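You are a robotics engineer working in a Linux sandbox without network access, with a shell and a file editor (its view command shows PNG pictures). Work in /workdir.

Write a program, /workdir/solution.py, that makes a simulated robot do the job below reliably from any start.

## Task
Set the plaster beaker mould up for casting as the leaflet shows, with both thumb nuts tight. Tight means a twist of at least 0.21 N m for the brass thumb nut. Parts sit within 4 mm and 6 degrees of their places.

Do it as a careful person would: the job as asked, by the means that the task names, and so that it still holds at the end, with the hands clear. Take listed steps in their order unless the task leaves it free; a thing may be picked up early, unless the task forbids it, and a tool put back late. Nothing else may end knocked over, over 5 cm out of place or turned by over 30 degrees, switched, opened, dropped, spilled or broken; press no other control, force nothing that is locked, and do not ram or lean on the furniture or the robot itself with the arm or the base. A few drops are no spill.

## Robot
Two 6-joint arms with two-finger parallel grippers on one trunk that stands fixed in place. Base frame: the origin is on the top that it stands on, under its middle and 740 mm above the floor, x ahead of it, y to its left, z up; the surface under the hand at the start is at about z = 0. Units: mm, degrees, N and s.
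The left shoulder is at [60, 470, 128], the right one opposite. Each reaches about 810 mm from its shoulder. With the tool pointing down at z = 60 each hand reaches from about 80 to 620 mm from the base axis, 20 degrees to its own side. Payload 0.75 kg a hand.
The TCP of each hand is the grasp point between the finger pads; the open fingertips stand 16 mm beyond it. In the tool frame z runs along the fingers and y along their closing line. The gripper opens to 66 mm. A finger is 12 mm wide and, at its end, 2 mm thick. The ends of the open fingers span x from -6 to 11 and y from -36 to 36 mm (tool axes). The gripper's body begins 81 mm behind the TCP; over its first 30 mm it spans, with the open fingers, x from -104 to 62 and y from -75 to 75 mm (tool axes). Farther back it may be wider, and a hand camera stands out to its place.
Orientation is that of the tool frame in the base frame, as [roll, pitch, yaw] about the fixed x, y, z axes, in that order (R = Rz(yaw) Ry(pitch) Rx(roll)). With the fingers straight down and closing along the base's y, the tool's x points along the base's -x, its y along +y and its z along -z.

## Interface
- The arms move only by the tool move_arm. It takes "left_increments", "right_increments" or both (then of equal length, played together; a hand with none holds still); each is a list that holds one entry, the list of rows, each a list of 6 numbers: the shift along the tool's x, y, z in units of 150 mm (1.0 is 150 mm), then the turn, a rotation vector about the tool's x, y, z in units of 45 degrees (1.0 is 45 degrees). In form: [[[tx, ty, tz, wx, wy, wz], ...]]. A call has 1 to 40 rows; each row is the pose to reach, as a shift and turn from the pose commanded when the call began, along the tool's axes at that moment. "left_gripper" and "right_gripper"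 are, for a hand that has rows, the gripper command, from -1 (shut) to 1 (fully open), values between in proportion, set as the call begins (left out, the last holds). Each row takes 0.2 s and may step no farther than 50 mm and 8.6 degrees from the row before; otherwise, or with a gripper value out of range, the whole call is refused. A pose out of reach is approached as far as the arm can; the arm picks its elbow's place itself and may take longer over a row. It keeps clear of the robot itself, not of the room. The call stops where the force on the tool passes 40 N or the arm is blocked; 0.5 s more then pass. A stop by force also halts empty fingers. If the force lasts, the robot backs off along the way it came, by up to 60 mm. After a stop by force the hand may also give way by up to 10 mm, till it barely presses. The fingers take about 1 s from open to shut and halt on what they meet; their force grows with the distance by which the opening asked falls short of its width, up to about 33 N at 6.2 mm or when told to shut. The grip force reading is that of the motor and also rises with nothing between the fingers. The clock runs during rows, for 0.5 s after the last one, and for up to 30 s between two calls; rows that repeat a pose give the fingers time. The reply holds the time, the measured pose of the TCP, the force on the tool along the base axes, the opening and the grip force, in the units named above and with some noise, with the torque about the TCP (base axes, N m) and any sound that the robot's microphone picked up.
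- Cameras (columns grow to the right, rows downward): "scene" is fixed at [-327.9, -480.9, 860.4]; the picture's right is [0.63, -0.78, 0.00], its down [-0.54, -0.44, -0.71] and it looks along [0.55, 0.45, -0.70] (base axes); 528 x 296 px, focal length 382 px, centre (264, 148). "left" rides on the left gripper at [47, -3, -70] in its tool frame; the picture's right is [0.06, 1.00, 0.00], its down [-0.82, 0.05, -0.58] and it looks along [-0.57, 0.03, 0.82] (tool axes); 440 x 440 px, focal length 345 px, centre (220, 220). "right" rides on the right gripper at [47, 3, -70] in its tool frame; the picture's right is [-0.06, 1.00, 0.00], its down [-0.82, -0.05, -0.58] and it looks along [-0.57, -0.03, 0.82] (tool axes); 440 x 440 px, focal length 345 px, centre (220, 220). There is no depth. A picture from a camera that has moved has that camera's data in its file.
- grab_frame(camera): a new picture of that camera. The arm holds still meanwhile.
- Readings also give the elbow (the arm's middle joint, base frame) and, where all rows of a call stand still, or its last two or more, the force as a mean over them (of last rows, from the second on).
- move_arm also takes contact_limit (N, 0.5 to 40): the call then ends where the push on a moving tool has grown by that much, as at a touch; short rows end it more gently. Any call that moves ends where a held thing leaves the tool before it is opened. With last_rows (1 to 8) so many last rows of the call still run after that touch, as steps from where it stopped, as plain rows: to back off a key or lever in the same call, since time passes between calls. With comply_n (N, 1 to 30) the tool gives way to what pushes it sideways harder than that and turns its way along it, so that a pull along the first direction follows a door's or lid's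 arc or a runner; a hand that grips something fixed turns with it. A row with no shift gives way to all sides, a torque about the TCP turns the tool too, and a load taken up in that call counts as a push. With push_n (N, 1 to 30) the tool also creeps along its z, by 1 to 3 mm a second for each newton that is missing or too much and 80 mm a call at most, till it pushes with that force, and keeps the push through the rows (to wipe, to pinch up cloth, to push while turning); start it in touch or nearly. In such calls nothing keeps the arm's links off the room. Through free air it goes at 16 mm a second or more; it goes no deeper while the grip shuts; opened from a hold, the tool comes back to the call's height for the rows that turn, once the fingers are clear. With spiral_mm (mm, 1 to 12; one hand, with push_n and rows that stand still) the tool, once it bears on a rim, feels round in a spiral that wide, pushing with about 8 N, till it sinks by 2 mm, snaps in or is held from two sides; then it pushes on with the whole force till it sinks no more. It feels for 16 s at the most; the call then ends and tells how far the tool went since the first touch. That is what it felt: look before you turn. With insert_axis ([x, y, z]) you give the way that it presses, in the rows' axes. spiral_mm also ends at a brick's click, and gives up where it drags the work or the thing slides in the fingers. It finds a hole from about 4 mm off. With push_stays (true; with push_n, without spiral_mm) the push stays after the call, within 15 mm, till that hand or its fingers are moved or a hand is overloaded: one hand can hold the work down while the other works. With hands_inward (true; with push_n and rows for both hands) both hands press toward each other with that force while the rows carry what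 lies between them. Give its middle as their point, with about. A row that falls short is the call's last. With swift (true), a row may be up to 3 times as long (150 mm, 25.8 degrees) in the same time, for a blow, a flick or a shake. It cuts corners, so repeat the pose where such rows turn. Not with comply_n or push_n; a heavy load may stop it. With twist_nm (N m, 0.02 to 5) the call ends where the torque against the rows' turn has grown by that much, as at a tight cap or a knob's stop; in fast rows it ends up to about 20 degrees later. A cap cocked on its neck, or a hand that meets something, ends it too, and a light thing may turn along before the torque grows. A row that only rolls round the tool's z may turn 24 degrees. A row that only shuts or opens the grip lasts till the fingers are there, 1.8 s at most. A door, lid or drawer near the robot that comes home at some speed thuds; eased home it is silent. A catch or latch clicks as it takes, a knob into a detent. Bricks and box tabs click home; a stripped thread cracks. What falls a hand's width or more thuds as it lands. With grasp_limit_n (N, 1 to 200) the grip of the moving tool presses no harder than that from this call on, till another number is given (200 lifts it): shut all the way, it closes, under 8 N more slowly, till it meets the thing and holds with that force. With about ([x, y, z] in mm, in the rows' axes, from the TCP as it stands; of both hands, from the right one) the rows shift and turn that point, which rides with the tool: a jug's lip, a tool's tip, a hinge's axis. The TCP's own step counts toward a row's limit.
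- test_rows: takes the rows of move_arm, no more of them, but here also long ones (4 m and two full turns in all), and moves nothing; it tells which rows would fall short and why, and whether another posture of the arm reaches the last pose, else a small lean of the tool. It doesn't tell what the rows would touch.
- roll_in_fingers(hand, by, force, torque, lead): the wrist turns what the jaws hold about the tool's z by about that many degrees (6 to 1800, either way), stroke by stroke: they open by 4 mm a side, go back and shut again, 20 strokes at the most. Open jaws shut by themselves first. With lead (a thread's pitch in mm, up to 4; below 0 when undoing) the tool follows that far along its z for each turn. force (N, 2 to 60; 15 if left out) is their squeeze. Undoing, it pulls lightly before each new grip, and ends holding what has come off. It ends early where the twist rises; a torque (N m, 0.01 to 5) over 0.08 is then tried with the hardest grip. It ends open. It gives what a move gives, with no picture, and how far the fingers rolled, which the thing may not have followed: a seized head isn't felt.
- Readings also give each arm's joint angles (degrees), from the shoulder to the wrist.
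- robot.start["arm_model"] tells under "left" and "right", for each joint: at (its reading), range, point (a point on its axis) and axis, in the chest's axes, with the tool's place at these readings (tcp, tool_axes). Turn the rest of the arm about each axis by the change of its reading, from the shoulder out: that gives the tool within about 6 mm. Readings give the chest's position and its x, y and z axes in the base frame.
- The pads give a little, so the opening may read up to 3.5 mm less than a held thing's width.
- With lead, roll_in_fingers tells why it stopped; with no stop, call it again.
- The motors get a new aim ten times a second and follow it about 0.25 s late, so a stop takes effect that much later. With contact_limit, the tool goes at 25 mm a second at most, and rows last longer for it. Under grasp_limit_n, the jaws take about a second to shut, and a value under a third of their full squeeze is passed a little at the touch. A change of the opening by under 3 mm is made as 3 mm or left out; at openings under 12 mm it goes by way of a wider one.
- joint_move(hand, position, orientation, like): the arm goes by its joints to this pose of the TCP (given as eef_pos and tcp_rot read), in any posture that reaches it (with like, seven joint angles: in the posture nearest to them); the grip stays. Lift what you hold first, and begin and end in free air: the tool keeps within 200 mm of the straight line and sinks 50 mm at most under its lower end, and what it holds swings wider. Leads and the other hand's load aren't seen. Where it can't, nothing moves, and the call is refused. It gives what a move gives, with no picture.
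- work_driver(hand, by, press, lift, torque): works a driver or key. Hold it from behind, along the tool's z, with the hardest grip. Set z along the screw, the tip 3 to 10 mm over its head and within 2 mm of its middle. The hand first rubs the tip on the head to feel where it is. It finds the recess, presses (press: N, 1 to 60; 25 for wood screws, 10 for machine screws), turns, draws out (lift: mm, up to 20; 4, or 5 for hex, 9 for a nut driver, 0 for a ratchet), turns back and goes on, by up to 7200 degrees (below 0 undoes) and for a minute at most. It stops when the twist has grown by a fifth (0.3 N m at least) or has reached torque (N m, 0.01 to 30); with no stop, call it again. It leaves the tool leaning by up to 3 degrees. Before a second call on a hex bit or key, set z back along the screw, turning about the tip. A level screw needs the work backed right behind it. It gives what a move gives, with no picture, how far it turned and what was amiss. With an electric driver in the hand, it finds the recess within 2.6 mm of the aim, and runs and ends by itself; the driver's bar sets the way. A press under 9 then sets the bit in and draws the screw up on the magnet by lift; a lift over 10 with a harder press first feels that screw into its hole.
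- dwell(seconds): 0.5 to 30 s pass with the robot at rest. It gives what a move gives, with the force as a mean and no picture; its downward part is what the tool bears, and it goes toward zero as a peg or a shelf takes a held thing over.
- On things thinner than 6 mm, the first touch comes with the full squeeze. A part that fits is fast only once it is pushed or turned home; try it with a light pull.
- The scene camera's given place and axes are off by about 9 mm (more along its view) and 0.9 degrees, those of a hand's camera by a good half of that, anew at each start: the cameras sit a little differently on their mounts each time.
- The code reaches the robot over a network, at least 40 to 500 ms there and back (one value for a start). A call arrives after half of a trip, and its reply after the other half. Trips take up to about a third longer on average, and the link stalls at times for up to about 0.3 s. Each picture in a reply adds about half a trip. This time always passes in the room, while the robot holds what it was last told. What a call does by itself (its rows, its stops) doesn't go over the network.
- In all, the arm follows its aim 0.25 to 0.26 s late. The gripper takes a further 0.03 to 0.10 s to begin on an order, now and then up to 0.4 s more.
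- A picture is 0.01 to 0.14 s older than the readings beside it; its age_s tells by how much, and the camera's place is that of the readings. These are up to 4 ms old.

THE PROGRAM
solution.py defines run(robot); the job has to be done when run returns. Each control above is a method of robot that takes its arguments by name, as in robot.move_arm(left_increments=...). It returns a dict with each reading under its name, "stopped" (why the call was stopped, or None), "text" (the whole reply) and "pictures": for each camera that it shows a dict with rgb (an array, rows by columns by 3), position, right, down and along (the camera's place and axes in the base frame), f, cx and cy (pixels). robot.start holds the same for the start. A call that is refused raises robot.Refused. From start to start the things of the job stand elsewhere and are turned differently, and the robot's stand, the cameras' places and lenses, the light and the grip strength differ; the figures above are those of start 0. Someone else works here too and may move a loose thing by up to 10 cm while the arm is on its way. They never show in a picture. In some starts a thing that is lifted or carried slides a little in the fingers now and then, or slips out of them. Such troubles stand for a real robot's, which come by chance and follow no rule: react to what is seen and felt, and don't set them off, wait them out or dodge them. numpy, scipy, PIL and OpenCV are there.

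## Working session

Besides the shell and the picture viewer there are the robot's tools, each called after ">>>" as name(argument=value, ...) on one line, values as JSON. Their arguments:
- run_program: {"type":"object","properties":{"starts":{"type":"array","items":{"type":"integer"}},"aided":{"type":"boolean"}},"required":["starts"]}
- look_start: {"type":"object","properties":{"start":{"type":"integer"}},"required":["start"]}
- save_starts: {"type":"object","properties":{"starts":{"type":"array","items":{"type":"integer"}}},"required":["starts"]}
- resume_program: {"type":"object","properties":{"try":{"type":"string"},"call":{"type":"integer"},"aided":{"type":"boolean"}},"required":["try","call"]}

Start 0 reads:
time_s: 0.0
left_eef_pos: [348.8, 64.9, 232.6]
left_tcp_rot: [179.2, -0.6, 180.0]
left_wrist_force: [-0.8, 0.2, -0.7]
left_torque: [-0.02, 0.0, 0.03]
left_width: 66.0
left_grasp_force: 0.0
left_joint angles: [54.5, 32.9, 0.0, 40.8, 0.0, 107.4, 54.5]
left_elbow: [184.1, 297.0, 348.0]
right_eef_pos: [330.6, -256.7, 235.3]
right_tcp_rot: [-179.7, -0.5, 180.0]
right_wrist_force: [0.0, -0.6, 0.3]
right_torque: [0.03, 0.01, 0.0]
right_width: 66.0
right_grasp_force: 0.0
right_joint angles: [38.2, -2.5, 0.0, 91.6, 0.1, 91.5, 38.2]
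right_elbow: [97.1, -441.1, 430.0]
chest position: [0.0, 0.0, 128.0]
chest axes: [[1.0, 0.0, 0.0], [0.0, 1.0, 0.0], [0.0, 0.0, 1.0]]
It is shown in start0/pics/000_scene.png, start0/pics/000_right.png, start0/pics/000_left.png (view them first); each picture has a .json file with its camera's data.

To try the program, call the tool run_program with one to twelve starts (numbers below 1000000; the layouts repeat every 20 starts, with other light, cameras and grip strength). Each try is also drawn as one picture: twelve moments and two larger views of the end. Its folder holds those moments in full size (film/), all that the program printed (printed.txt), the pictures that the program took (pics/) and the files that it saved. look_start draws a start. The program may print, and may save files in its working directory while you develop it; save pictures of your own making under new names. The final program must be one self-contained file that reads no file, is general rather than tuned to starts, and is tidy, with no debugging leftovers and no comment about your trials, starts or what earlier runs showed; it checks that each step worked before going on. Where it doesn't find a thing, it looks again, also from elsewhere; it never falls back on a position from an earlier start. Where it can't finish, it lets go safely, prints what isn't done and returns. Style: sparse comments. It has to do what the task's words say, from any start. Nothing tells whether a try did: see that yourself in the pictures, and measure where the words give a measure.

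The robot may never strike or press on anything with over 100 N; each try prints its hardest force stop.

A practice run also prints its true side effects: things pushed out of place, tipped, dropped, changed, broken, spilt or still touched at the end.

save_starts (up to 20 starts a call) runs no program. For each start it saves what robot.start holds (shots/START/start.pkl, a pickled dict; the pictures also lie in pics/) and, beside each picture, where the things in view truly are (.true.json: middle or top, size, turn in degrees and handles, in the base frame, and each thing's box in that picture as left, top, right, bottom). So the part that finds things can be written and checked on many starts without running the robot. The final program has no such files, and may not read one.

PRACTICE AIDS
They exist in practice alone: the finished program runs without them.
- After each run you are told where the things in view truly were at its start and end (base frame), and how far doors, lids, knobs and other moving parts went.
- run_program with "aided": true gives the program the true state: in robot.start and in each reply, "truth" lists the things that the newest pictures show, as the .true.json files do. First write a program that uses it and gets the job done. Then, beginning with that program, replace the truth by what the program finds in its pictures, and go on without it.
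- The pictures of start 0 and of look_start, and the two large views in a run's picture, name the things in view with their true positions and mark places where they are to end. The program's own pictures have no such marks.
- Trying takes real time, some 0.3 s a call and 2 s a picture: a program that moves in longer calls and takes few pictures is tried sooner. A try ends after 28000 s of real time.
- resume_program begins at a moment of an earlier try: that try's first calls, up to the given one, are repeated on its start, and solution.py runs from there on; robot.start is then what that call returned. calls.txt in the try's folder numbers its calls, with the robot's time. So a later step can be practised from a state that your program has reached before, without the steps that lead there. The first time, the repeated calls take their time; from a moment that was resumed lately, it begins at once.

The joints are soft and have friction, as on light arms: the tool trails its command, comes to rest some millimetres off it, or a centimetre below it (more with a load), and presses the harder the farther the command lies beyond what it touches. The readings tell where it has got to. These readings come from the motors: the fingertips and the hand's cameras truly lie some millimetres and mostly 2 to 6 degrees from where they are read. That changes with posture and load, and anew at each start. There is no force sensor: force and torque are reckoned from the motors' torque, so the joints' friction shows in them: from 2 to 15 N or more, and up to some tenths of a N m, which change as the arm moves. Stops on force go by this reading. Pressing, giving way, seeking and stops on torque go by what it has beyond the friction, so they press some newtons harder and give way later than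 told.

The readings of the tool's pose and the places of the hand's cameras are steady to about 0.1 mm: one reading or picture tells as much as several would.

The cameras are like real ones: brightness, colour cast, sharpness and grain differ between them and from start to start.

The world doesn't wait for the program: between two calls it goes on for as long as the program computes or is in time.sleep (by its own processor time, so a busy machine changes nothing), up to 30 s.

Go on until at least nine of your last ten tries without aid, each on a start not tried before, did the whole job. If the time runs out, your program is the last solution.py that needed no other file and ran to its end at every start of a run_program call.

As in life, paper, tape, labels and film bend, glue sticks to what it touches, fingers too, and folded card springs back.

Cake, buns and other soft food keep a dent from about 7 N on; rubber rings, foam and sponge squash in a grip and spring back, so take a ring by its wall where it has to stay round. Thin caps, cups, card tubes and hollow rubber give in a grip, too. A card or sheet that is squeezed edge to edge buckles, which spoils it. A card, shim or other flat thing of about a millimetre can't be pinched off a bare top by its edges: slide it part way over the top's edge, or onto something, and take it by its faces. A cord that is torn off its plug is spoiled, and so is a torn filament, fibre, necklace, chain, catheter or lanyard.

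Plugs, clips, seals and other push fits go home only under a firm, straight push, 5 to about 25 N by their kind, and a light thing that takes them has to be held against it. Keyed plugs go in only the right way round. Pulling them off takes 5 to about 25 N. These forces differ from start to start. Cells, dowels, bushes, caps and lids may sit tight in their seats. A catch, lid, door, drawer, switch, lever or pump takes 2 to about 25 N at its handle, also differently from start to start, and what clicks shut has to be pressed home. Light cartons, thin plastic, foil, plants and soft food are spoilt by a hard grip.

```bash
cd /workdir; ls -laR . | head -50; cat start0/pics/*.json; nproc; free -g; python3 -V
```

```text
.:
total 16
drwxr-xr-x  4 agent agent 4096 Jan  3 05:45 .
drwxr-xr-x 22 root  root  4096 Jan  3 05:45 ..
drwxr-xr-x  2 agent agent 4096 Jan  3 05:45 pics
drwxr-xr-x  3 agent agent 4096 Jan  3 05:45 start0

./pics:
total 8
drwxr-xr-x 2 agent agent 4096 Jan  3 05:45 .
drwxr-xr-x 4 agent agent 4096 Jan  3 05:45 ..

./start0:
total 12
drwxr-xr-x 3 agent agent 4096 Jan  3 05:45 .
drwxr-xr-x 4 agent agent 4096 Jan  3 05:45 ..
drwxr-xr-x 2 agent agent 4096 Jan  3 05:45 pics

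./start0/pics:
total 800
drwxr-xr-x 2 agent agent   4096 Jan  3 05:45 .
drwxr-xr-x 3 agent agent   4096 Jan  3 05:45 ..
-rw-r--r-- 1 agent agent    192 Jan  1  1970 000_left.json
-rw-r--r-- 1 agent agent 251510 Jan  1  1970 000_left.png
-rw-r--r-- 1 agent agent    196 Jan  1  1970 000_right.json
-rw-r--r-- 1 agent agent 272401 Jan  1  1970 000_right.png
-rw-r--r-- 1 agent agent    195 Jan  1  1970 000_scene.json
-rw-r--r-- 1 agent agent 270031 Jan  1  1970 000_scene.png
{"position": [301.1, 60.5, 303.9], "right": [-0.0601, 0.998, 0.0149], "down": [0.8224, 0.041, 0.5674], "along": [0.5658, 0.0463, -0.8233], "f": 345.4, "cx": 220.0, "cy": 220.0, "age_s": 0.023}{"position": [282.4, -253.5, 305.3], "right": [0.0593, 0.9982, -0.005], "down": [0.8216, -0.0459, 0.5683], "along": [0.567, -0.0378, -0.8228], "f": 345.4, "cx": 220.0, "cy": 220.0, "age_s": 0.016}{"position": [-327.9, -480.9, 860.4], "right": [0.631, -0.7757, 0.0], "down": [-0.5448, -0.4431, -0.712], "along": [0.5523, 0.4493, -0.7022], "f": 382.1, "cx": 264.0, "cy": 148.0, "age_s": 0.096}2
               total        used        free      shared  buff/cache   available
Mem:               3           0           3           0           0           3
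Swap:              0           0           0
Python 3.13.15
```

View /workdir/start0/pics/000_scene.png

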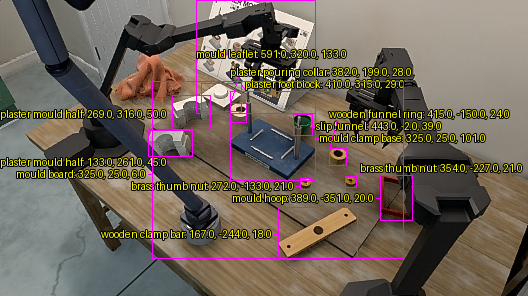

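View /workdir/start0/pics/000_right.png

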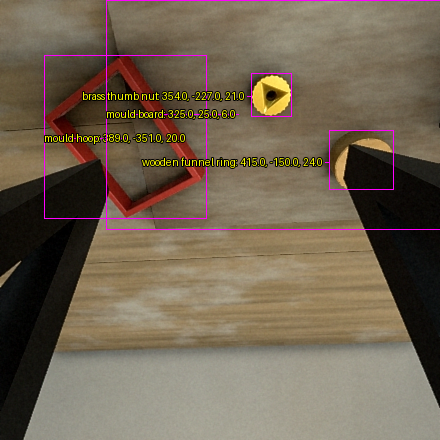

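View /workdir/start0/pics/000_left.png

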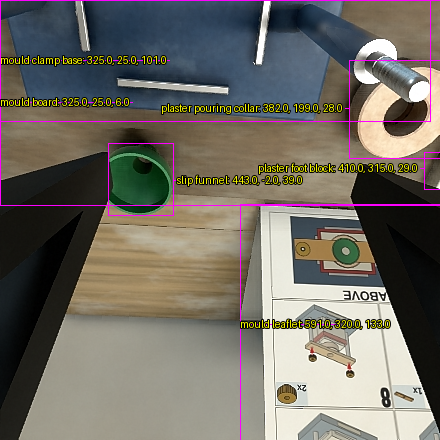

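>>> save_starts(starts=[0,1,2,3,4,5,6,7,8,9])

```text
shots/0: start.pkl, pics/000_scene.true.json, pics/000_right.true.json, pics/000_left.true.json
shots/1: start.pkl, pics/000_scene.true.json, pics/000_right.true.json, pics/000_left.true.json
shots/2: start.pkl, pics/000_scene.true.json, pics/000_right.true.json, pics/000_left.true.json
shots/3: start.pkl, pics/000_scene.true.json, pics/000_right.true.json, pics/000_left.true.json
shots/4: start.pkl, pics/000_scene.true.json, pics/000_right.true.json, pics/000_left.true.json
shots/5: start.pkl, pics/000_scene.true.json, pics/000_right.true.json, pics/000_left.true.json
shots/6: start.pkl, pics/000_scene.true.json, pics/000_right.true.json, pics/000_left.true.json
shots/7: start.pkl, pics/000_scene.true.json, pics/000_right.true.json, pics/000_left.true.json
shots/8: start.pkl, pics/000_scene.true.json, pics/000_right.true.json, pics/000_left.true.json
shots/9: start.pkl, pics/000_scene.true.json, pics/000_right.true.json, pics/000_left.true.json
```

```bash
cd /workdir; ls -R shots/0; cat shots/0/pics/000_scene.true.json; echo; python3 -c "
import pickle
d=pickle.load(open('shots/0/start.pkl','rb'))
for k,v in d.items():
    if k!='pictures': print(k, v)
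for k,v in d['pictures'].items(): print(k,{a:(b.shape if a=='rgb' else b) for a,b in v.items()})
"; pip list 2>/dev/null; which gcc g++ cc clang
```

```text
shots/0:
pics
start.pkl

shots/0/pics:
000_left.json
000_left.png
000_left.true.json
000_right.json
000_right.png
000_right.true.json
000_scene.json
000_scene.png
000_scene.true.json
{"time_s": 0.0, "things": [{"name": "mould clamp base", "centre": [325.0, 25.0, 101.0], "size": [220.0, 140.0, 178.0], "yaw": -90.0, "tilt": 0, "foot_top_z": [12.0, 190.0], "box": [230, 91, 315, 180]}, {"name": "plaster foot block", "centre": [410.0, 315.0, 29.0], "size": [109.0, 89.0, 33.0], "yaw": -90.0, "tilt": 0, "foot_top_z": [12.0, 45.0], "box": [201, 83, 241, 111]}, {"name": "plaster mould half", "centre": [269.0, 316.0, 50.0], "size": [108.0, 44.0, 75.0], "yaw": -22.0, "tilt": 0, "foot_top_z": [12.0, 87.0], "box": [172, 95, 210, 129]}, {"name": "plaster mould half", "centre": [133.0, 261.0, 45.0], "size": [108.0, 44.0, 75.0], "yaw": -57.0, "tilt": 9, "foot_top_z": [0.0, 89.0], "box": [148, 130, 192, 156]}, {"name": "mould hoop", "centre": [389.0, -351.0, 20.0], "size": [112.0, 92.0, 18.0], "yaw": 28.0, "tilt": 10, "foot_top_z": [0.0, 40.0], "box": [380, 175, 412, 220]}, {"name": "plaster pouring collar", "centre": [382.0, 199.0, 28.0], "size": [70.0, 67.0, 32.0], "yaw": -144.0, "tilt": 0, "foot_top_z": [12.0, 44.0], "box": [230, 103, 246, 122]}, {"name": "wooden clamp bar", "centre": [167.0, -244.0, 18.0], "size": [210.0, 44.0, 12.0], "yaw": -21.0, "tilt": 0, "foot_top_z": [12.0, 24.0], "box": [278, 207, 357, 259]}, {"name": "slip funnel", "centre": [443.0, -2.0, 39.0], "size": [56.0, 53.0, 54.0], "yaw": -104.0, "tilt": 0, "foot_top_z": [12.0, 66.0], "box": [293, 114, 312, 135]}, {"name": "brass thumb nut", "centre": [272.0, -133.0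, 21.0], "size": [30.0, 30.0, 17.0], "yaw": -13.0, "tilt": 0, "foot_top_z": [12.0, 29.0], "box": [300, 178, 311, 189]}, {"name": "brass thumb nut", "centre": [354.0, -227.0, 21.0], "size": [30.0, 30.0, 17.0], "yaw": -152.0, "tilt": 0, "foot_top_z": [12.0, 29.0], "box": [345, 176, 356, 187]}, {"name": "mould board", "centre": [325.0, 25.0, 6.0], "size": [740.0, 320.0, 12.0], "yaw": -90.0, "tilt": 0, "foot_top_z": [0.0, 12.0], "box": [152, 81, 403, 258]}, {"name": "wooden funnel ring", "centre": [415.0, -150.0, 24.0], "size": [48.0, 46.0, 24.0], "yaw": -90.0, "tilt": 0, "foot_top_z": [12.0, 36.0], "box": [329, 148, 346, 165]}, {"name": "mould leaflet", "centre": [591.0, 320.0, 133.0], "size": [420.0, 193.0, 265.0], "yaw": -90.0, "tilt": 0, "foot_top_z": [0.0, 265.0], "box": [196, 0, 315, 113]}]}
stopped None
text time_s: 0.0
left_eef_pos: [348.8, 64.9, 232.6]
left_tcp_rot: [179.2, -0.6, 180.0]
left_wrist_force: [-0.8, 0.2, -0.7]
left_torque: [-0.02, 0.0, 0.03]
left_width: 66.0
left_grasp_force: 0.0
left_joint angles: [54.5, 32.9, 0.0, 40.8, 0.0, 107.4, 54.5]
left_elbow: [184.1, 297.0, 348.0]
right_eef_pos: [330.6, -256.7, 235.3]
right_tcp_rot: [-179.7, -0.5, 180.0]
right_wrist_force: [0.0, -0.6, 0.3]
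right_torque: [0.03, 0.01, 0.0]
right_width: 66.0
right_grasp_force: 0.0
right_joint angles: [38.2, -2.5, 0.0, 91.6, 0.1, 91.5, 38.2]
right_elbow: [97.1, -441.1, 430.0]
chest position: [0.0, 0.0, 128.0]
chest axes: [[1.0, 0.0, 0.0], [0.0, 1.0, 0.0], [0.0, 0.0, 1.0]]
time_s 0.0
left_eef_pos [348.8, 64.9, 232.6]
left_tcp_rot [179.2, -0.6, 180.0]
left_wrist_force [-0.8, 0.2, -0.7]
left_torque [-0.02, 0.0, 0.03]
left_width 66.0
left_grasp_force 0.0
left_joint angles [54.5, 32.9, 0.0, 40.8, 0.0, 107.4, 54.5]
left_elbow [184.1, 297.0, 348.0]
right_eef_pos [330.6, -256.7, 235.3]
right_tcp_rot [-179.7, -0.5, 180.0]
right_wrist_force [0.0, -0.6, 0.3]
right_torque [0.03, 0.01, 0.0]
right_width 66.0
right_grasp_force 0.0
right_joint angles [38.2, -2.5, 0.0, 91.6, 0.1, 91.5, 38.2]
right_elbow [97.1, -441.1, 430.0]
chest position [0.0, 0.0, 128.0]
chest axes [[1.0, 0.0, 0.0], [0.0, 1.0, 0.0], [0.0, 0.0, 1.0]]
arm_model {'left': {'at': [54.51, 32.87, 0.0, 40.78, 0.05, 107.36, 54.45], 'range': [[-175.0, 175.0], [-104.0, 70.0], [0.0, 0.0], [2.0, 178.0], [-175.0, 175.0], [-105.0, 126.0], [-175.0, 175.0]], 'point': [[60.0, 470.0, -48.0], [60.0, 470.0, 0.0], [60.0, 470.0, 0.0], [183.6, 296.7, 219.7], [295.0, 140.5, 276.0], [350.7, 62.3, 304.2], [349.6, 63.8, 199.5]], 'axis': [[0.0, 0.0, -1.0], [0.8142, 0.5806, 0.0], [0.0, 0.0, 0.0], [0.8142, 0.5806, 0.0], [-0.5571, 0.7813, -0.2816], [0.8143, 0.5804, -0.0008], [0.0108, -0.0137, 0.9998]], 'slides': [False, False, False, False, False, False, False], 'tcp': [348.6, 65.1, 104.5], 'tool_axes': [[-1.0, 0.0004, 0.01], [0.0005, 0.9999, 0.0137], [-0.01, 0.0137, -0.9999]]}, 'right': {'at': [38.19, -2.49, 0.0, 91.57, 0.12, 91.51, 38.16], 'range': [[-175.0, 175.0], [-104.0, 70.0], [0.0, 0.0], [2.0, 178.0], [-175.0, 175.0], [-105.0, 126.0], [-175.0, 175.0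]], 'point': [[60.0, -470.0, -48.0], [60.0, -470.0, 0.0], [60.0, -470.0, 0.0], [96.5, -441.3, 302.3], [253.7, -317.6, 305.5], [332.3, -255.8, 307.1], [331.3, -256.3, 202.4]], 'axis': [[0.0, 0.0, 1.0], [-0.6183, 0.7859, 0.0], [0.0, 0.0, 0.0], [-0.6183, 0.7859, 0.0], [0.7858, 0.6182, 0.016], [-0.6184, 0.7859, 0.0021], [-0.0094, -0.0047, -0.9999]], 'slides': [False, False, False, False, False, False, False], 'tcp': [330.5, -256.7, 107.4], 'tool_axes': [[-1.0, 0.0001, 0.0086], [0.0001, 1.0, -0.0047], [-0.0086, -0.0047, -1.0]]}}
scene {'position': array([-327.9, -480.9,  860.4]), 'right': array([ 0.631 , -0.7757,  0.    ]), 'down': array([-0.5448, -0.4431, -0.712 ]), 'along': array([ 0.5523,  0.4493, -0.7022]), 'f': 382.1, 'cx': 264.0, 'cy': 148.0, 'age_s': 0.096, 'rgb': (296, 528, 3)}
right {'position': array([ 282.4, -253.5,  305.3]), 'right': array([ 0.0593,  0.9982, -0.005 ]), 'down': array([ 0.8216, -0.0459,  0.5683]), 'along': array([ 0.567 , -0.0378, -0.8228]), 'f': 345.4, 'cx': 220.0, 'cy': 220.0, 'age_s': 0.016, 'rgb': (440, 440, 3)}
left {'position': array([301.1,  60.5, 303.9]), 'right': array([-0.0601,  0.998 ,  0.0149]), 'down': array([0.8224, 0.041 , 0.5674]), 'along': array([ 0.5658,  0.0463, -0.8233]), 'f': 345.4, 'cx': 220.0, 'cy': 220.0, 'age_s': 0.023, 'rgb': (440, 440, 3)}which: no gcc in (/usr/local/sbin:/usr/local/bin:/usr/sbin:/usr/bin:/sbin:/bin)
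which: no g++ in (/usr/local/sbin:/usr/local/bin:/usr/sbin:/usr/bin:/sbin:/bin)
which: no cc in (/usr/local/sbin:/usr/local/bin:/usr/sbin:/usr/bin:/sbin:/bin)
which: no clang in (/usr/local/sbin:/usr/local/bin:/usr/sbin:/usr/bin:/sbin:/bin)
```

>>> save_starts(starts=[10,11,12,13,14,15,16,17,18,19])

```text
shots/10: start.pkl, pics/000_scene.true.json, pics/000_right.true.json, pics/000_left.true.json
shots/11: start.pkl, pics/000_scene.true.json, pics/000_right.true.json, pics/000_left.true.json
shots/12: start.pkl, pics/000_scene.true.json, pics/000_right.true.json, pics/000_left.true.json
shots/13: start.pkl, pics/000_scene.true.json, pics/000_right.true.json, pics/000_left.true.json
shots/14: start.pkl, pics/000_scene.true.json, pics/000_right.true.json, pics/000_left.true.json
shots/15: start.pkl, pics/000_scene.true.json, pics/000_right.true.json, pics/000_left.true.json
shots/16: start.pkl, pics/000_scene.true.json, pics/000_right.true.json, pics/000_left.true.json
shots/17: start.pkl, pics/000_scene.true.json, pics/000_right.true.json, pics/000_left.true.json
shots/18: start.pkl, pics/000_scene.true.json, pics/000_right.true.json, pics/000_left.true.json
shots/19: start.pkl, pics/000_scene.true.json, pics/000_right.true.json, pics/000_left.true.json
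```

```bash
cd /workdir; python3 -c "
import numpy, scipy, cv2, PIL; print(numpy.__version__, scipy.__version__, cv2.__version__, PIL.__version__)
import pkgutil; print([m.name for m in pkgutil.iter_modules() if 'site-packages' in str(m.module_finder)])
"
mkdir -p v; python3 -c "
import pickle,cv2,numpy as np
d=pickle.load(open('shots/0/start.pkl','rb'))
im=d['pictures']['scene']['rgb']
cv2.imwrite('v/a.png',cv2.resize(im[...,::-1],None,fx=3,fy=3,interpolation=cv2.INTER_CUBIC))
"
```

```text
2.3.5 1.16.1 4.12.0 12.3.0
['OpenGL', 'PIL', 'absl', 'etils', 'fsspec', 'glfw', 'importlib_resources', 'mujoco', 'numpy', 'scipy', 'typing_extensions', 'zipp']
```

View /workdir/v/a.png

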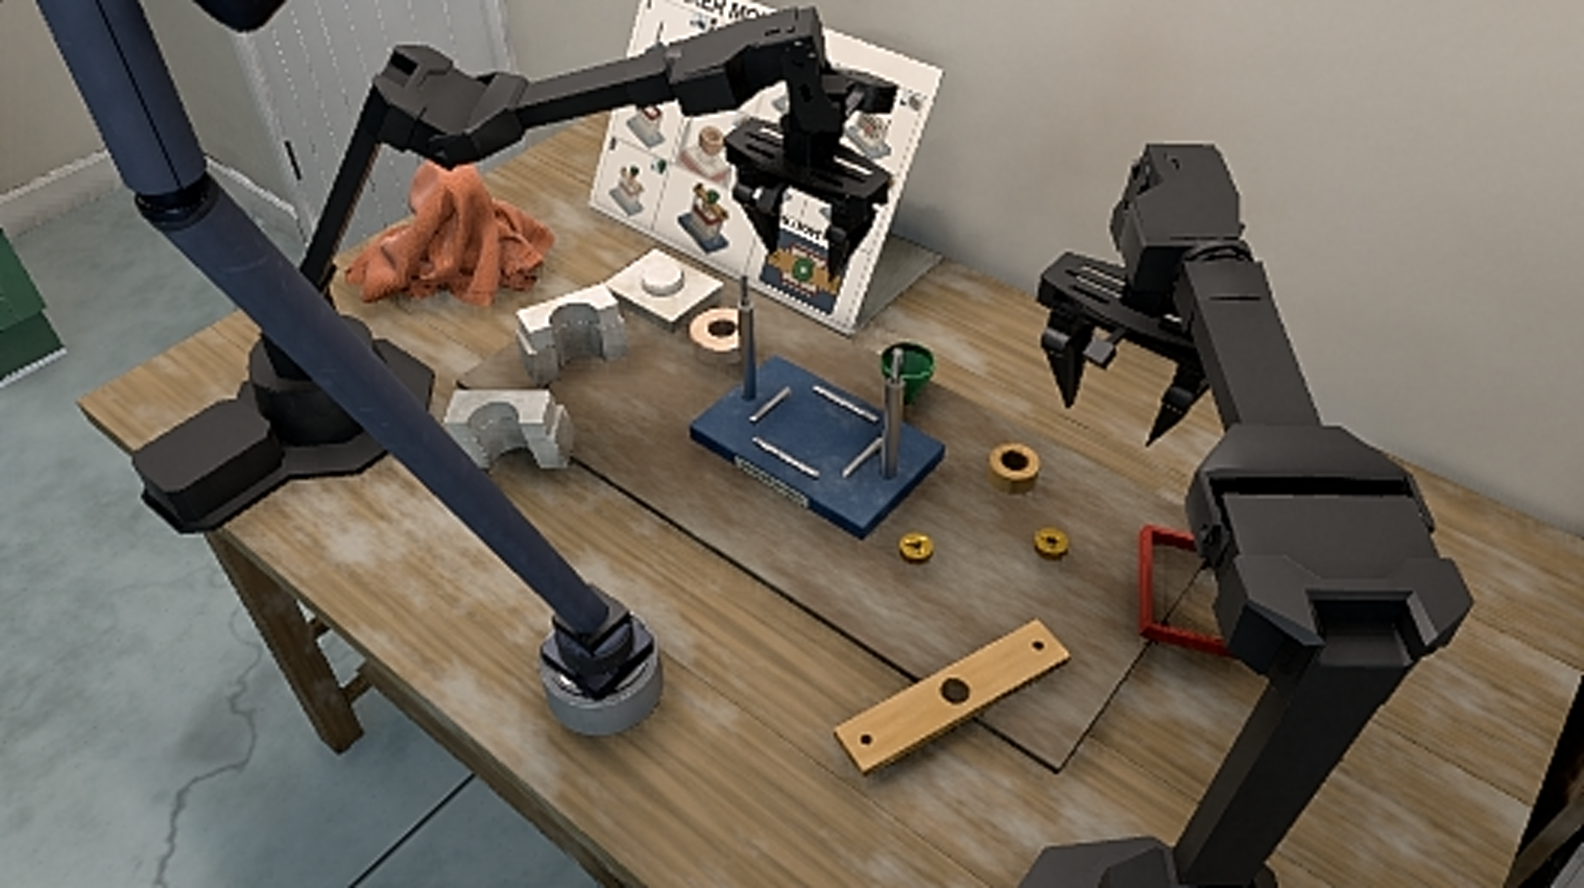

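```bash
cd /workdir; python3 -c "
import pickle,cv2,numpy as np,json
for k in range(0,20,10):
  ims=[]
  for s in range(k,k+10):
    d=pickle.load(open(f'shots/{s}/start.pkl','rb'))
    im=d['pictures']['scene']['rgb'][...,::-1].copy()
    cv2.putText(im,str(s),(5,290),0,0.7,(0,255,255),2)
    ims.append(im)
  ims+= [ims[0]*0]*2
  cv2.imwrite(f'v/all{k}.png',np.vstack([np.hstack(ims[i:i+3]) for i in range(0,12,3)]))
from collections import defaultdict
T=defaultdict(list)
for s in range(20):
    seen=[]
    for c in ['scene','left','right']:
      for t in json.load(open(f'shots/{s}/pics/000_{c}.true.json'))['things']:
        key=(t['name'],tuple(t['centre']))
        if key in seen: continue
        seen.append(key)
        T[t['name']].append((s,t))
for n,l in T.items():
    print(n, set(tuple(t['size']) for s,t in l))
    print('; '.join('%d:%d,%d,%d y%d t%d'%(s,*t['centre'],t['yaw'],t['tilt']) for s,t in l))
"
```

```text
mould clamp base {(220.0, 140.0, 178.0)}
0:325,25,101 y-90 t0; 1:281,10,101 y-169 t0; 2:312,119,101 y90 t0; 3:345,-37,101 y-170 t0; 4:369,43,101 y2 t0; 5:315,182,101 y1 t0; 6:325,25,101 y-90 t0; 7:356,55,101 y171 t0; 8:321,50,101 y-112 t0; 9:375,75,101 y-90 t0; 10:332,90,101 y83 t0; 11:312,17,101 y-21 t0; 12:266,-14,101 y73 t0; 13:296,4,101 y-1 t0; 14:375,-25,101 y-90 t0; 15:368,146,101 y156 t0; 16:277,47,101 y11 t0; 17:334,41,101 y-93 t0; 18:315,35,101 y-89 t0; 19:307,17,101 y-25 t0
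plaster foot block {(109.0, 89.0, 33.0)}
0:410,315,29 y-90 t0; 1:401,339,29 y103 t0; 2:460,365,29 y-90 t0; 3:456,325,29 y-94 t0; 4:460,365,29 y-90 t0; 5:472,431,29 y-73 t0; 6:410,315,29 y-90 t0; 7:410,315,29 y-90 t0; 8:467,331,29 y88 t0; 9:460,365,29 y-90 t0; 10:461,393,29 y-86 t0; 11:451,344,29 y-5 t0; 12:425,327,29 y-178 t0; 13:400,312,29 y-90 t0; 14:460,265,29 y-90 t0; 15:460,365,29 y-90 t0; 16:410,315,29 y-90 t0; 17:410,315,29 y-90 t0; 18:394,327,29 y-89 t0; 19:410,315,29 y-90 t0
plaster mould half {(108.0, 44.0, 75.0)}
0:269,316,50 y-22 t0; 0:133,261,45 y-57 t9; 1:302,315,50 y-90 t0; 1:119,285,38 y-87 t0; 2:365,331,50 y107 t0; 2:273,333,50 y101 t0; 3:362,330,50 y-93 t0; 3:206,327,48 y171 t11; 4:352,365,50 y-90 t0; 4:238,321,50 y136 t0; 5:352,365,50 y-90 t0; 5:242,436,50 y102 t0; 6:302,315,50 y-90 t0; 6:203,253,50 y67 t0; 7:302,315,50 y-90 t0; 7:151,268,47 y16 t11; 8:358,283,50 y99 t0; 8:225,286,50 y84 t0; 9:352,365,50 y-90 t0; 9:254,317,50 y78 t0; 10:352,365,50 y-90 t0; 10:192,305,38 y-90 t0; 11:352,315,50 y-90 t0; 11:191,274,45 y-71 t13; 12:302,315,50 y-90 t0; 12:171,316,50 y-102 t0; 13:305,356,50 y81 t0; 13:164,268,50 y168 t0; 14:344,354,48 y-93 t12; 14:201,286,47 y147 t11; 15:352,365,50 y-90 t0; 15:242,430,50 y-71 t0; 16:302,315,50 y-90 t0; 16:123,318,43 y71 t20; 17:268,354,50 y107 t0; 17:168,251,50 y-90 t0; 18:286,325,50 y-89 t0; 19:306,387,50 y-75 t0; 19:174,243,50 y26 t0
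mould hoop {(112.0, 92.0, 18.0)}
0:389,-351,20 y28 t10; 1:336,-332,21 y-102 t0; 2:485,-268,21 y154 t0; 3:494,-333,21 y-114 t0; 4:507,-235,21 y25 t0; 5:497,-287,19 y36 t10; 6:453,-312,21 y-16 t0; 7:416,-253,21 y-99 t0; 8:495,-313,21 y127 t0; 9:519,-240,21 y20 t0; 10:490,-219,21 y-123 t0; 11:490,-338,19 y165 t9; 12:401,-305,21 y-19 t0; 13:455,-333,18 y-165 t8; 14:440,-363,21 y78 t0; 15:446,-308,19 y-26 t9; 16:421,-357,19 y-75 t9; 17:350,-360,19 y156 t9; 18:454,-327,18 y-77 t7; 19:452,-344,19 y139 t8
plaster pouring collar {(70.0, 67.0, 32.0)}
0:382,199,28 y-144 t0; 1:425,200,28 y-90 t0; 2:445,201,28 y176 t0; 3:462,159,28 y95 t0; 4:368,180,28 y-150 t0; 5:386,51,28 y2 t0; 6:333,196,28 y-88 t0; 7:345,200,28 y-12 t0; 8:475,150,28 y-90 t0; 9:514,-17,28 y79 t0; 10:475,250,28 y-90 t0; 11:394,209,28 y-100 t0; 12:390,191,28 y-94 t0; 13:315,177,28 y-145 t0; 14:359,146,28 y-26 t0; 15:495,-24,28 y176 t0; 16:352,198,28 y-29 t0; 17:367,205,28 y90 t0; 18:412,212,28 y-89 t0; 19:425,200,28 y-90 t0
wooden clamp bar {(210.0, 44.0, 12.0)}
0:167,-244,18 y-21 t0; 1:214,-297,18 y73 t0; 2:173,-194,14 y127 t6; 3:280,-305,18 y93 t0; 4:192,-226,16 y27 t5; 5:201,-184,15 y-77 t12; 6:157,-230,17 y139 t7; 7:219,-261,18 y101 t0; 8:304,-260,18 y-35 t0; 9:230,-181,18 y-117 t0; 10:195,-220,16 y53 t7; 11:186,-194,15 y175 t5; 12:122,-215,15 y22 t5; 13:137,-213,15 y118 t8; 14:210,-250,17 y50 t8; 15:200,-196,16 y48 t7; 16:203,-297,18 y5 t0; 17:113,-185,14 y-32 t4; 18:165,-248,18 y58 t0; 19:210,-220,18 y-90 t0
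slip funnel {(56.0, 53.0, 54.0)}
0:443,-2,39 y-104 t0; 1:467,-66,39 y74 t0; 2:511,-21,39 y-100 t0; 3:465,-200,43 y-90 t0; 4:465,-100,43 y-90 t0; 5:465,-100,43 y-90 t0; 6:438,-67,39 y-84 t0; 7:399,-76,39 y-176 t0; 8:498,-51,39 y76 t0; 9:465,-100,43 y-90 t0; 10:517,-9,39 y141 t0; 11:506,-20,39 y82 t0; 12:415,-150,43 y-90 t0; 13:407,-153,43 y-90 t0; 14:465,-200,43 y-90 t0; 15:465,-100,43 y-90 t0; 16:452,-33,39 y113 t0; 17:282,-129,39 y113 t0; 18:440,19,39 y-81 t0; 19:415,-150,43 y-90 t0
brass thumb nut {(30.0, 30.0, 17.0)}
0:272,-133,21 y-13 t0; 0:354,-227,21 y-152 t0; 1:279,-134,21 y135 t0; 1:319,-236,21 y-103 t0; 2:352,-68,21 y7 t0; 2:330,-236,21 y-174 t0; 3:377,-219,21 y-103 t0; 3:381,-347,21 y115 t0; 4:365,-94,21 y76 t0; 4:330,-227,21 y-10 t0; 5:340,-51,21 y-61 t0; 5:351,-291,21 y130 t0; 6:352,-174,21 y-152 t0; 6:346,-250,21 y-3 t0; 7:342,-78,21 y-87 t0; 7:370,-356,13 y87 t46; 8:502,66,21 y-118 t0; 8:392,-405,13 y57 t55; 9:517,65,21 y-156 t0; 9:341,-288,21 y-101 t0; 10:311,-74,21 y-40 t0; 10:350,-237,21 y-61 t0; 11:377,-179,21 y114 t0; 11:352,-275,21 y90 t0; 12:403,21,21 y3 t0; 12:264,-226,21 y108 t0; 13:276,-102,21 y-107 t0; 13:328,-292,21 y-91 t0; 14:506,-87,21 y13 t0; 14:334,-324,21 y72 t0; 15:403,-118,21 y82 t0; 15:319,-223,21 y11 t0; 16:304,-132,21 y-109 t0; 16:311,-211,21 y131 t0; 17:464,49,21 y85 t0; 17:428,-225,21 y116 t0; 18:423,105,21 y102 t0; 18:315,-216,21 y-87 t0; 19:272,-140,21 y162 t0; 19:323,-266,21 y-39 t0
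mould board {(740.0, 320.0, 12.0)}
0:325,25,6 y-90 t0; 1:325,25,6 y-90 t0; 2:375,75,6 y-90 t0; 3:375,-25,6 y-90 t0; 4:375,75,6 y-90 t0; 5:375,75,6 y-90 t0; 6:325,25,6 y-90 t0; 7:325,25,6 y-90 t0; 8:375,-25,6 y-90 t0; 9:375,75,6 y-90 t0; 10:375,75,6 y-90 t0; 11:375,25,6 y-90 t0; 12:325,25,6 y-90 t0; 13:316,22,6 y-90 t0; 14:375,-25,6 y-90 t0; 15:375,75,6 y-90 t0; 16:325,25,6 y-90 t0; 17:325,25,6 y-90 t0; 18:315,35,6 y-89 t0; 19:325,25,6 y-90 t0
wooden funnel ring {(48.0, 46.0, 24.0)}
0:415,-150,24 y-90 t0; 1:415,-150,24 y-90 t0; 2:465,-100,24 y-90 t0; 3:465,-200,24 y-90 t0; 4:465,-100,24 y-90 t0; 5:465,-100,24 y-90 t0; 6:415,-150,24 y-90 t0; 7:415,-150,24 y-90 t0; 8:465,-200,24 y-90 t0; 9:465,-100,24 y-90 t0; 10:465,-100,24 y-90 t0; 11:465,-150,24 y-90 t0; 12:415,-150,24 y-90 t0; 13:407,-153,24 y-90 t0; 14:465,-200,24 y-90 t0; 15:465,-100,24 y-90 t0; 16:415,-150,24 y-90 t0; 17:415,-150,24 y-90 t0; 18:409,-138,24 y-89 t0; 19:415,-150,24 y-90 t0
mould leaflet {(420.0, 193.0, 265.0)}
0:591,320,133 y-90 t0; 1:590,295,133 y-90 t0; 2:640,345,133 y-90 t0; 3:640,245,133 y-90 t0; 4:640,345,133 y-90 t0; 5:640,345,133 y-90 t0; 6:594,294,133 y-89 t0; 7:593,306,133 y-90 t0; 8:641,237,133 y-90 t0; 9:640,345,133 y-90 t0; 10:640,345,133 y-90 t0; 11:640,295,133 y-90 t0; 12:590,295,133 y-90 t0; 13:599,320,133 y-90 t0; 14:640,245,133 y-90 t0; 15:640,345,133 y-90 t0; 16:597,290,133 y-91 t0; 17:595,310,133 y-91 t0; 18:590,295,133 y-90 t0; 19:596,309,133 y-91 t0
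```

View /workdir/v/all0.png

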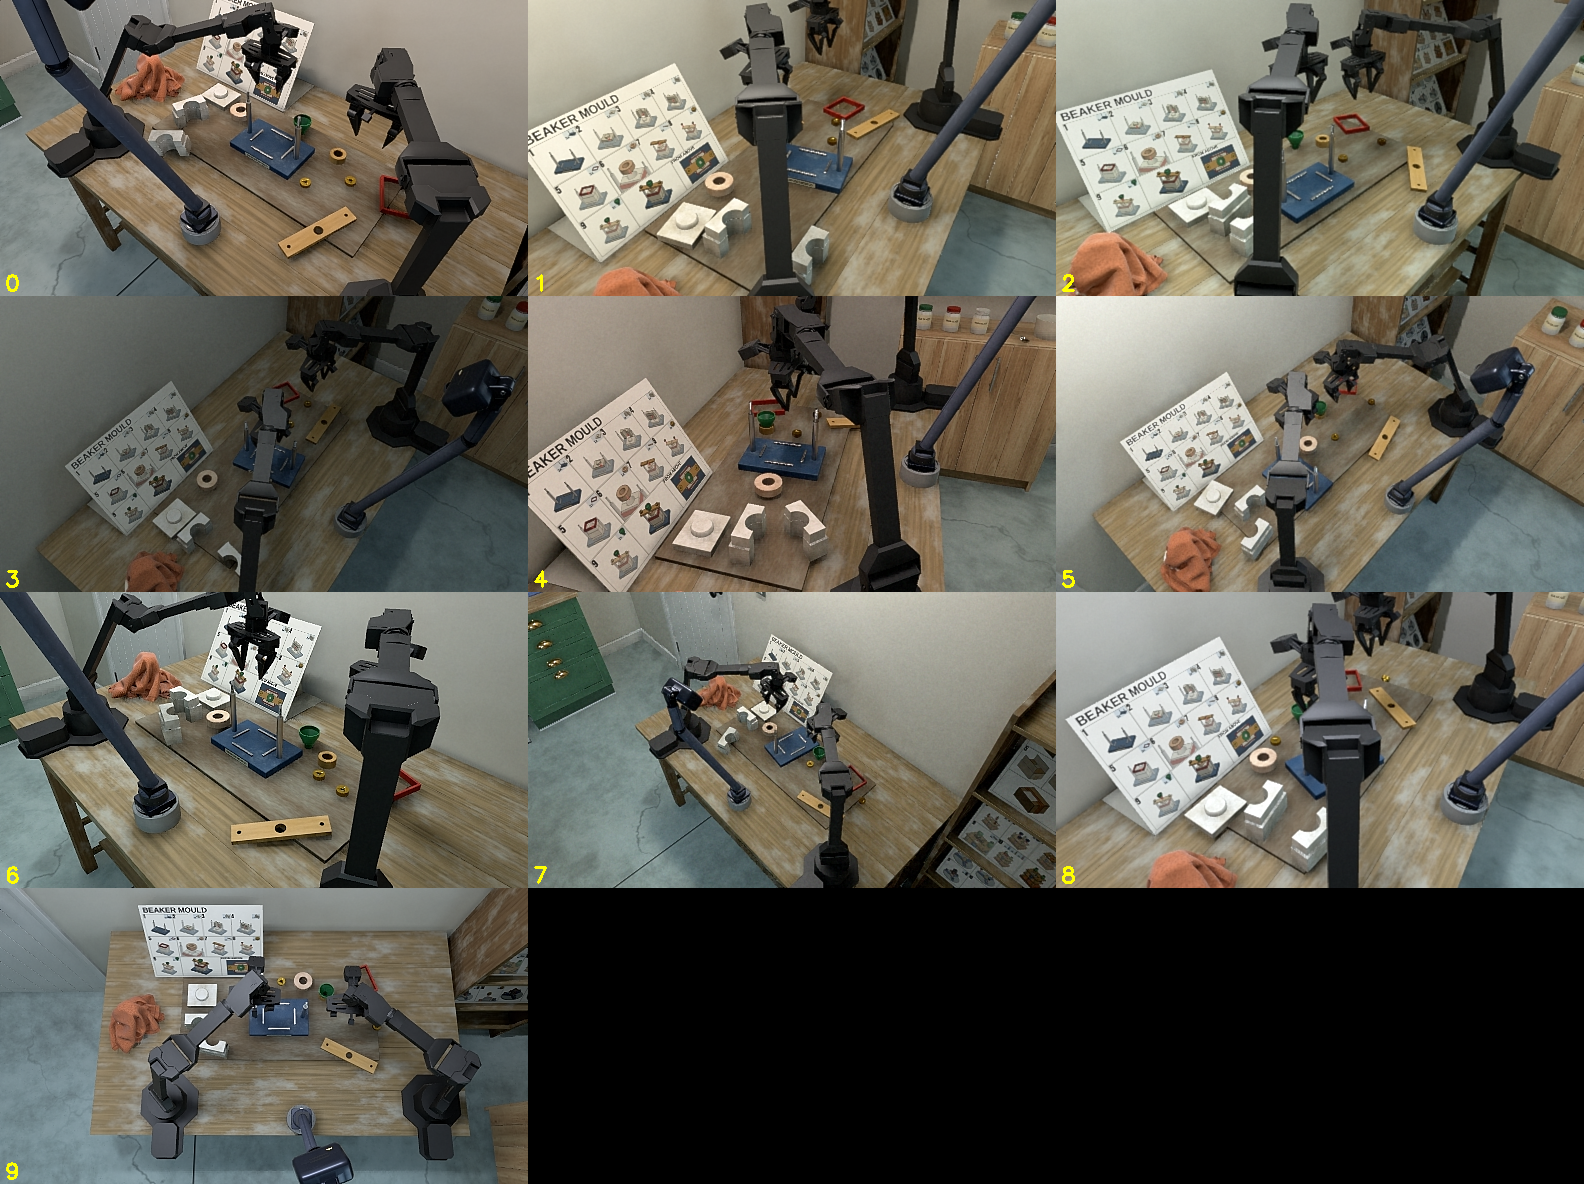

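View /workdir/v/all10.png

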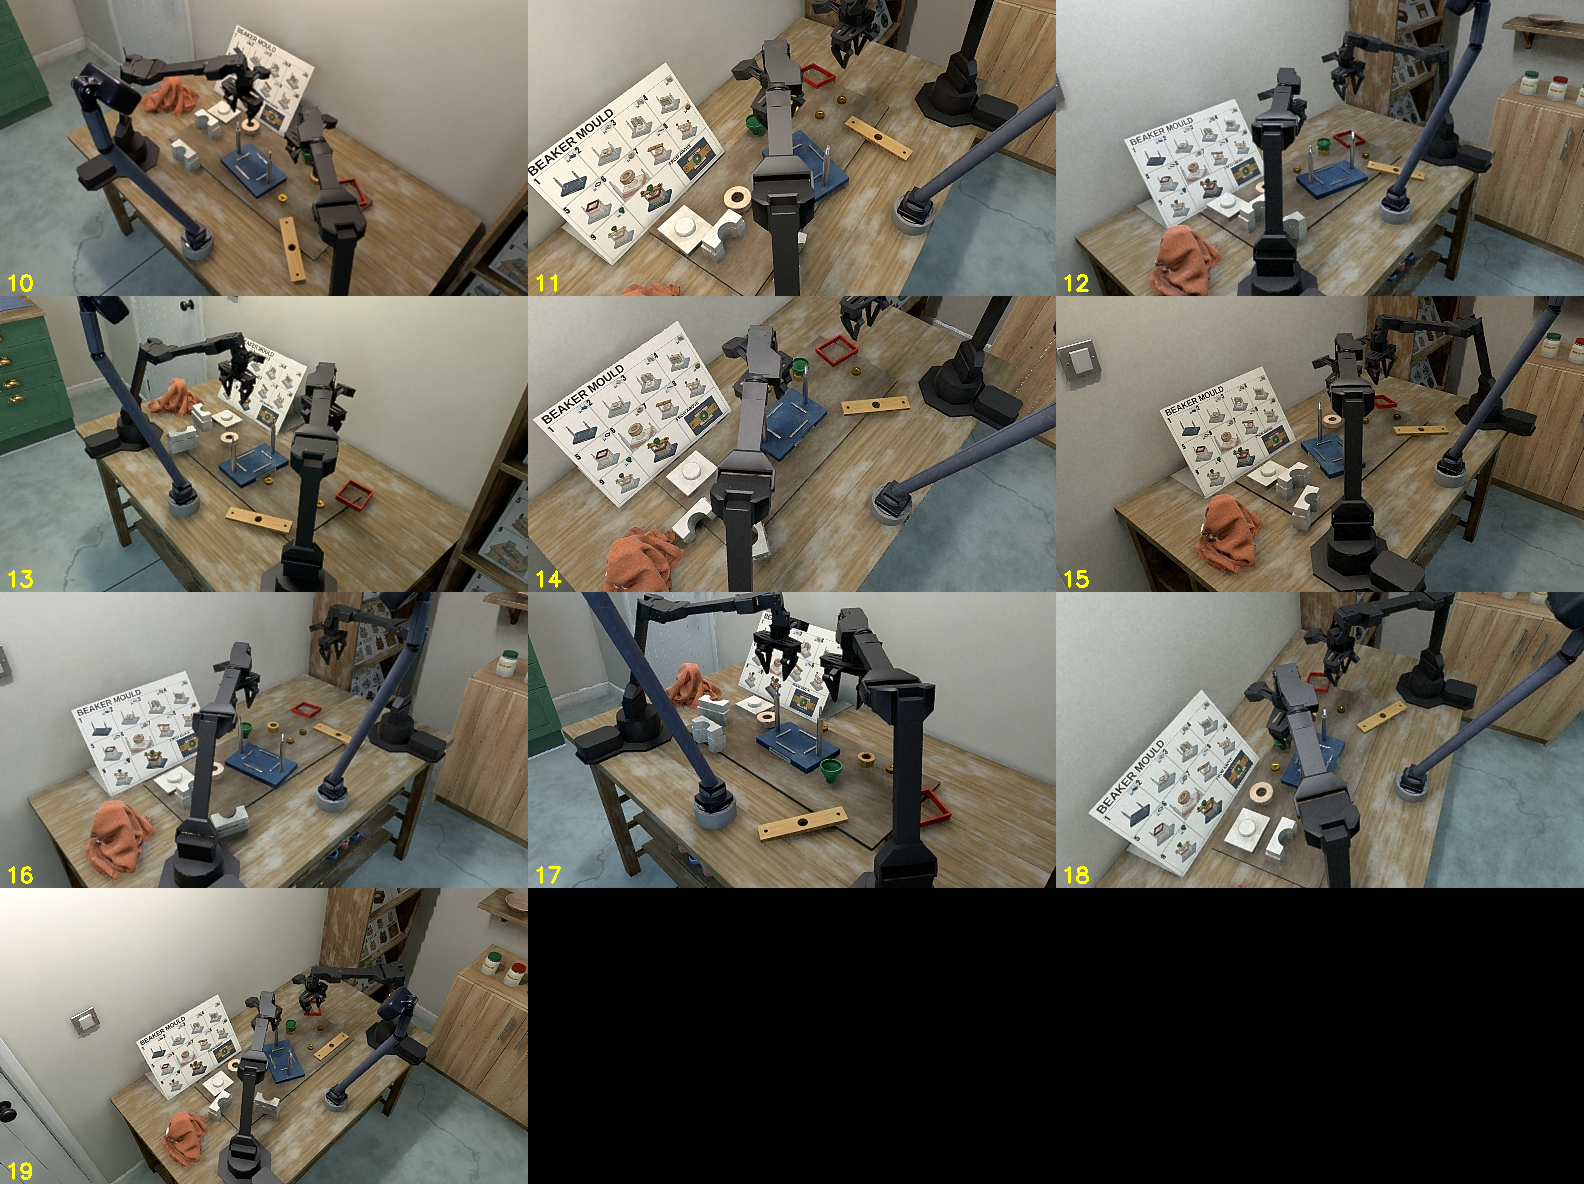

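```bash
mkdir -p /workdir/dev && cd /workdir && cat > dev/base0.py <<'EOF'
import numpy as np, pickle, cv2
from scipy.spatial.transform import Rotation as Ro
def T_(R,p):
    T=np.eye(4);T[:3,:3]=R;T[:3,3]=p;return T
def rv(v): return Ro.from_rotvec(v).as_matrix()
def Rz(a): return rv([0,0,np.radians(a)])
def Ry(a): return rv([0,np.radians(a),0])
def Rx(a): return rv([np.radians(a),0,0])
DOWN=np.diag([-1.,1,-1])
class Bot:
    def __init__(s,robot):
        s.r=robot;s.last=robot.start;s.log=[]
        s.cmd={h:s.pose(h) for h in('left','right')}
        s.cam={}
        for h in s.cmd:
            p=robot.start['pictures'][h]
            C=T_(np.array([p['right'],p['down'],p['along']]).T,p['position'])
            s.cam[h]=np.linalg.inv(s.pose(h))@C
    def pose(s,h): return T_(Ro.from_euler('xyz',s.last[h+'_tcp_rot'],degrees=True).as_matrix(),s.last[h+'_eef_pos'])
    def go(s,h,T,grip=None,step=35,hold=1,**kw):
        D=np.linalg.inv(s.cmd[h])@T
        t=D[:3,3];w=np.degrees(Ro.from_matrix(D[:3,:3]).as_rotvec())
        n=int(max(1,np.ceil(np.linalg.norm(t)/step),np.ceil(np.linalg.norm(w)/8)))
        rows=[list(map(float,np.r_[t/150,w/45]*k/n)) for k in range(1,n+1)]
        rows+=[rows[-1]]*hold
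        a={h+'_increments':[rows]}
        if grip is not None:a[h+'_gripper']=grip
        s.last=s.r.move_arm(**a,**kw);s.cmd[h]=T
        P=s.pose(h)
        print(h,'t',s.last['time_s'],'stop',s.last['stopped'],'err',(P[:3,3]-T[:3,3]).round(1),np.degrees(Ro.from_matrix(P[:3,:3]@T[:3,:3].T).as_rotvec()).round(1),'F',s.last[h+'_wrist_force'],list(s.last['pictures']))
    def look(s,h,R,target,d):
        C=T_(R,[0,0,0])@s.cam[h]
        p=np.array(target,float)-C[:3,2]*d-C[:3,3]
        s.go(h,T_(R,p))
        return s.snap(h)
    def snap(s,h):
        r=s.r.grab_frame(camera=h);s.log.append(r);return r
    def save(s): pickle.dump(s.log,open('log.pkl','wb'))
EOF
cat dev/base0.py > solution.py; cat >> solution.py <<'EOF'
def run(robot):
    b=Bot(robot)
    print([x for x in dir(robot) if not x.startswith('_')])
    R=Ry(-35)@DOWN
    for y,z in [(190,300),(280,300),(370,300),(370,220),(280,220),(190,220),(190,150),(280,150),(370,150),(460,150),(460,220),(460,300)]:
        b.go('left',T_(R,[370+z*0.5,y,z-30]))
        r=b.snap('left')
    print(b.last['text']); print(r['text']); print(r.keys())
    b.go('left',T_(R,[380,320,280]));b.snap('left')
    b.save()
EOF
```

```text
(no output)
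```

>>> run_program(starts=[0], aided=true)

```text
start 0: the program ran to its end; ended at 26 s after 26 calls; force stops 0; side effects: none; picture: runs/003_start0/film.png
truly, at the start (base frame, mm): mould clamp base middle [325.0, 25.0, 101.0], turned -90.0 degrees; plaster foot block middle [410.0, 315.0, 29.0], turned -90.0 degrees; plaster mould half middle [269.0, 316.0, 50.0], turned -22.0 degrees; plaster mould half middle [133.0, 261.0, 45.0], turned -57.0 degrees; mould hoop middle [389.0, -351.0, 20.0], turned 28.0 degrees; plaster pouring collar middle [382.0, 199.0, 28.0], turned -144.0 degrees; wooden clamp bar middle [167.0, -244.0, 18.0], turned -21.0 degrees; slip funnel middle [443.0, -2.0, 39.0], turned -104.0 degrees; brass thumb nut middle [272.0, -133.0, 21.0], turned -13.0 degrees; brass thumb nut middle [354.0, -227.0, 21.0], turned -152.0 degrees; mould board middle [325.0, 25.0, 6.0], turned -90.0 degrees; wooden funnel ring middle [415.0, -150.0, 24.0], turned -90.0 degrees; mould leaflet middle [591.0, 320.0, 133.0], turned -90.0 degrees
truly, at the end (base frame, mm): mould clamp base middle [325.0, 25.0, 101.0], turned -90.0 degrees; plaster foot block middle [410.0, 315.0, 29.0], turned -90.0 degrees; plaster mould half middle [269.0, 316.0, 50.0], turned -22.0 degrees; plaster mould half middle [133.0, 261.0, 45.0], turned -57.0 degrees; mould hoop middle [389.0, -351.0, 20.0], turned 28.0 degrees; plaster pouring collar middle [382.0, 199.0, 28.0], turned -144.0 degrees; wooden clamp bar middle [167.0, -244.0, 18.0], turned -21.0 degrees; slip funnel middle [443.0, -2.0, 39.0], turned -104.0 degrees; brass thumb nut middle [272.0, -133.0, 21.0], turned -13.0 degrees; brass thumb nut middle [354.0, -227.0, 21.0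], turned -152.0 degrees; wooden funnel ring middle [415.0, -150.0, 24.0], turned -90.0 degrees; mould leaflet middle [591.0, 320.0, 133.0], turned -90.0 degrees; orange t-shirt middle [309.0, 571.0, 35.0], its own corners (two of the hem, then the upper outer ends) [[229.0, 576.0, 2.0], [306.0, 595.0, 2.0], [326.0, 471.0, 1.0], [249.0, 643.0, 3.0]], the middle of its top edge [402.0, 519.0, 2.0], 18% lying open; mould board middle [325.0, 25.0, 6.0], turned -90.0 degrees
['Refused', 'start']
left t 2.3 stop None err [  1.6  -2.7 -12.5] [ 0.3  1.5 -0. ] F [8.3, -6.8, 3.5] []
left t 4.1 stop None err [ 2.8 -1.8 -9.6] [-0.   1.3  0. ] F [6.9, -5.1, 2.6] []
left t 5.9 stop None err [ 2.  -0.2 -9.5] [-0.5  1.4 -0.1] F [7.9, -3.2, 3.6] []
left t 7.8 stop None err [ 1.   1.3 -7. ] [-0.5  1.3  0.2] F [6.5, -2.0, 1.9] []
left t 9.7 stop None err [-3.6  2.4  1.9] [-0.7  0.1  0.1] F [-4.3, 3.1, -2.5] []
left t 11.5 stop None err [-2.9  4.1  3. ] [-0.6  0.1 -0. ] F [-4.9, 4.4, -2.1] []
left t 13.3 stop None err [1.1 0.7 8. ] [-0.8 -0.4  0.2] F [2.0, -1.8, 3.2] []
left t 15.2 stop None err [ 0.1 -0.8 -5.6] [ 0.1  0.8 -0. ] F [5.5, -4.2, -0.7] []
left t 17.0 stop None err [-0.3 -2.1 -5.4] [-0.4  0.9 -0.1] F [6.1, -3.2, -0.6] []
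left t 18.9 stop None err [ 0.8 -1.9 -6.5] [-0.9  1.  -0.2] F [5.9, -0.6, -0.8] []
left t 20.8 stop None err [-3.6 -0.8 -6.5] [-1.1  0.7 -0.1] F [-3.6, 0.4, -2.8] []
left t 22.6 stop None err [-3.9  0.9 -1.7] [-1.   0.1 -0.1] F [-6.3, 0.4, -3.7] []
time_s: 22.6
left_eef_pos: [516.1, 460.9, 268.3]
left_tcp_rot: [-178.8, 34.9, -179.4]
left_wrist_force: [-6.3, 0.4, -3.7]
left_torque: [0.02, -0.12, 0.01]
left_width: 66.0
left_grasp_force: 0.0
left_joint angles: [1.0, -3.3, 0.0, 93.1, 0.4, 55.4, 1.0]
left_elbow: [102.0, 469.2, 431.0]
right_eef_pos: [330.6, -256.7, 235.3]
right_tcp_rot: [-179.7, -0.5, 180.0]
right_wrist_force: [-0.3, -0.2, 0.7]
right_torque: [-0.04, -0.05, 0.0]
right_width: 66.0
right_grasp_force: 0.0
right_joint angles: [38.2, -2.5, 0.0, 91.6, 0.1, 91.5, 38.2]
right_elbow: [97.1, -441.1, 430.0]
left joints allow a turn about the tool's z of: [170.0, -170.0]
chest position: [0.0, 0.0, 128.0]
chest axes: [[1.0, 0.0, 0.0], [0.0, 1.0, 0.0], [0.0, 0.0, 1.0]]
taken
dict_keys(['stopped', 'text', 'taken', 'truth', 'pictures'])
left t 25.2 stop None err [ 2.2 -0.3 -2.8] [-0.4  0.5  0. ] F [5.0, -3.8, 1.4] []
```

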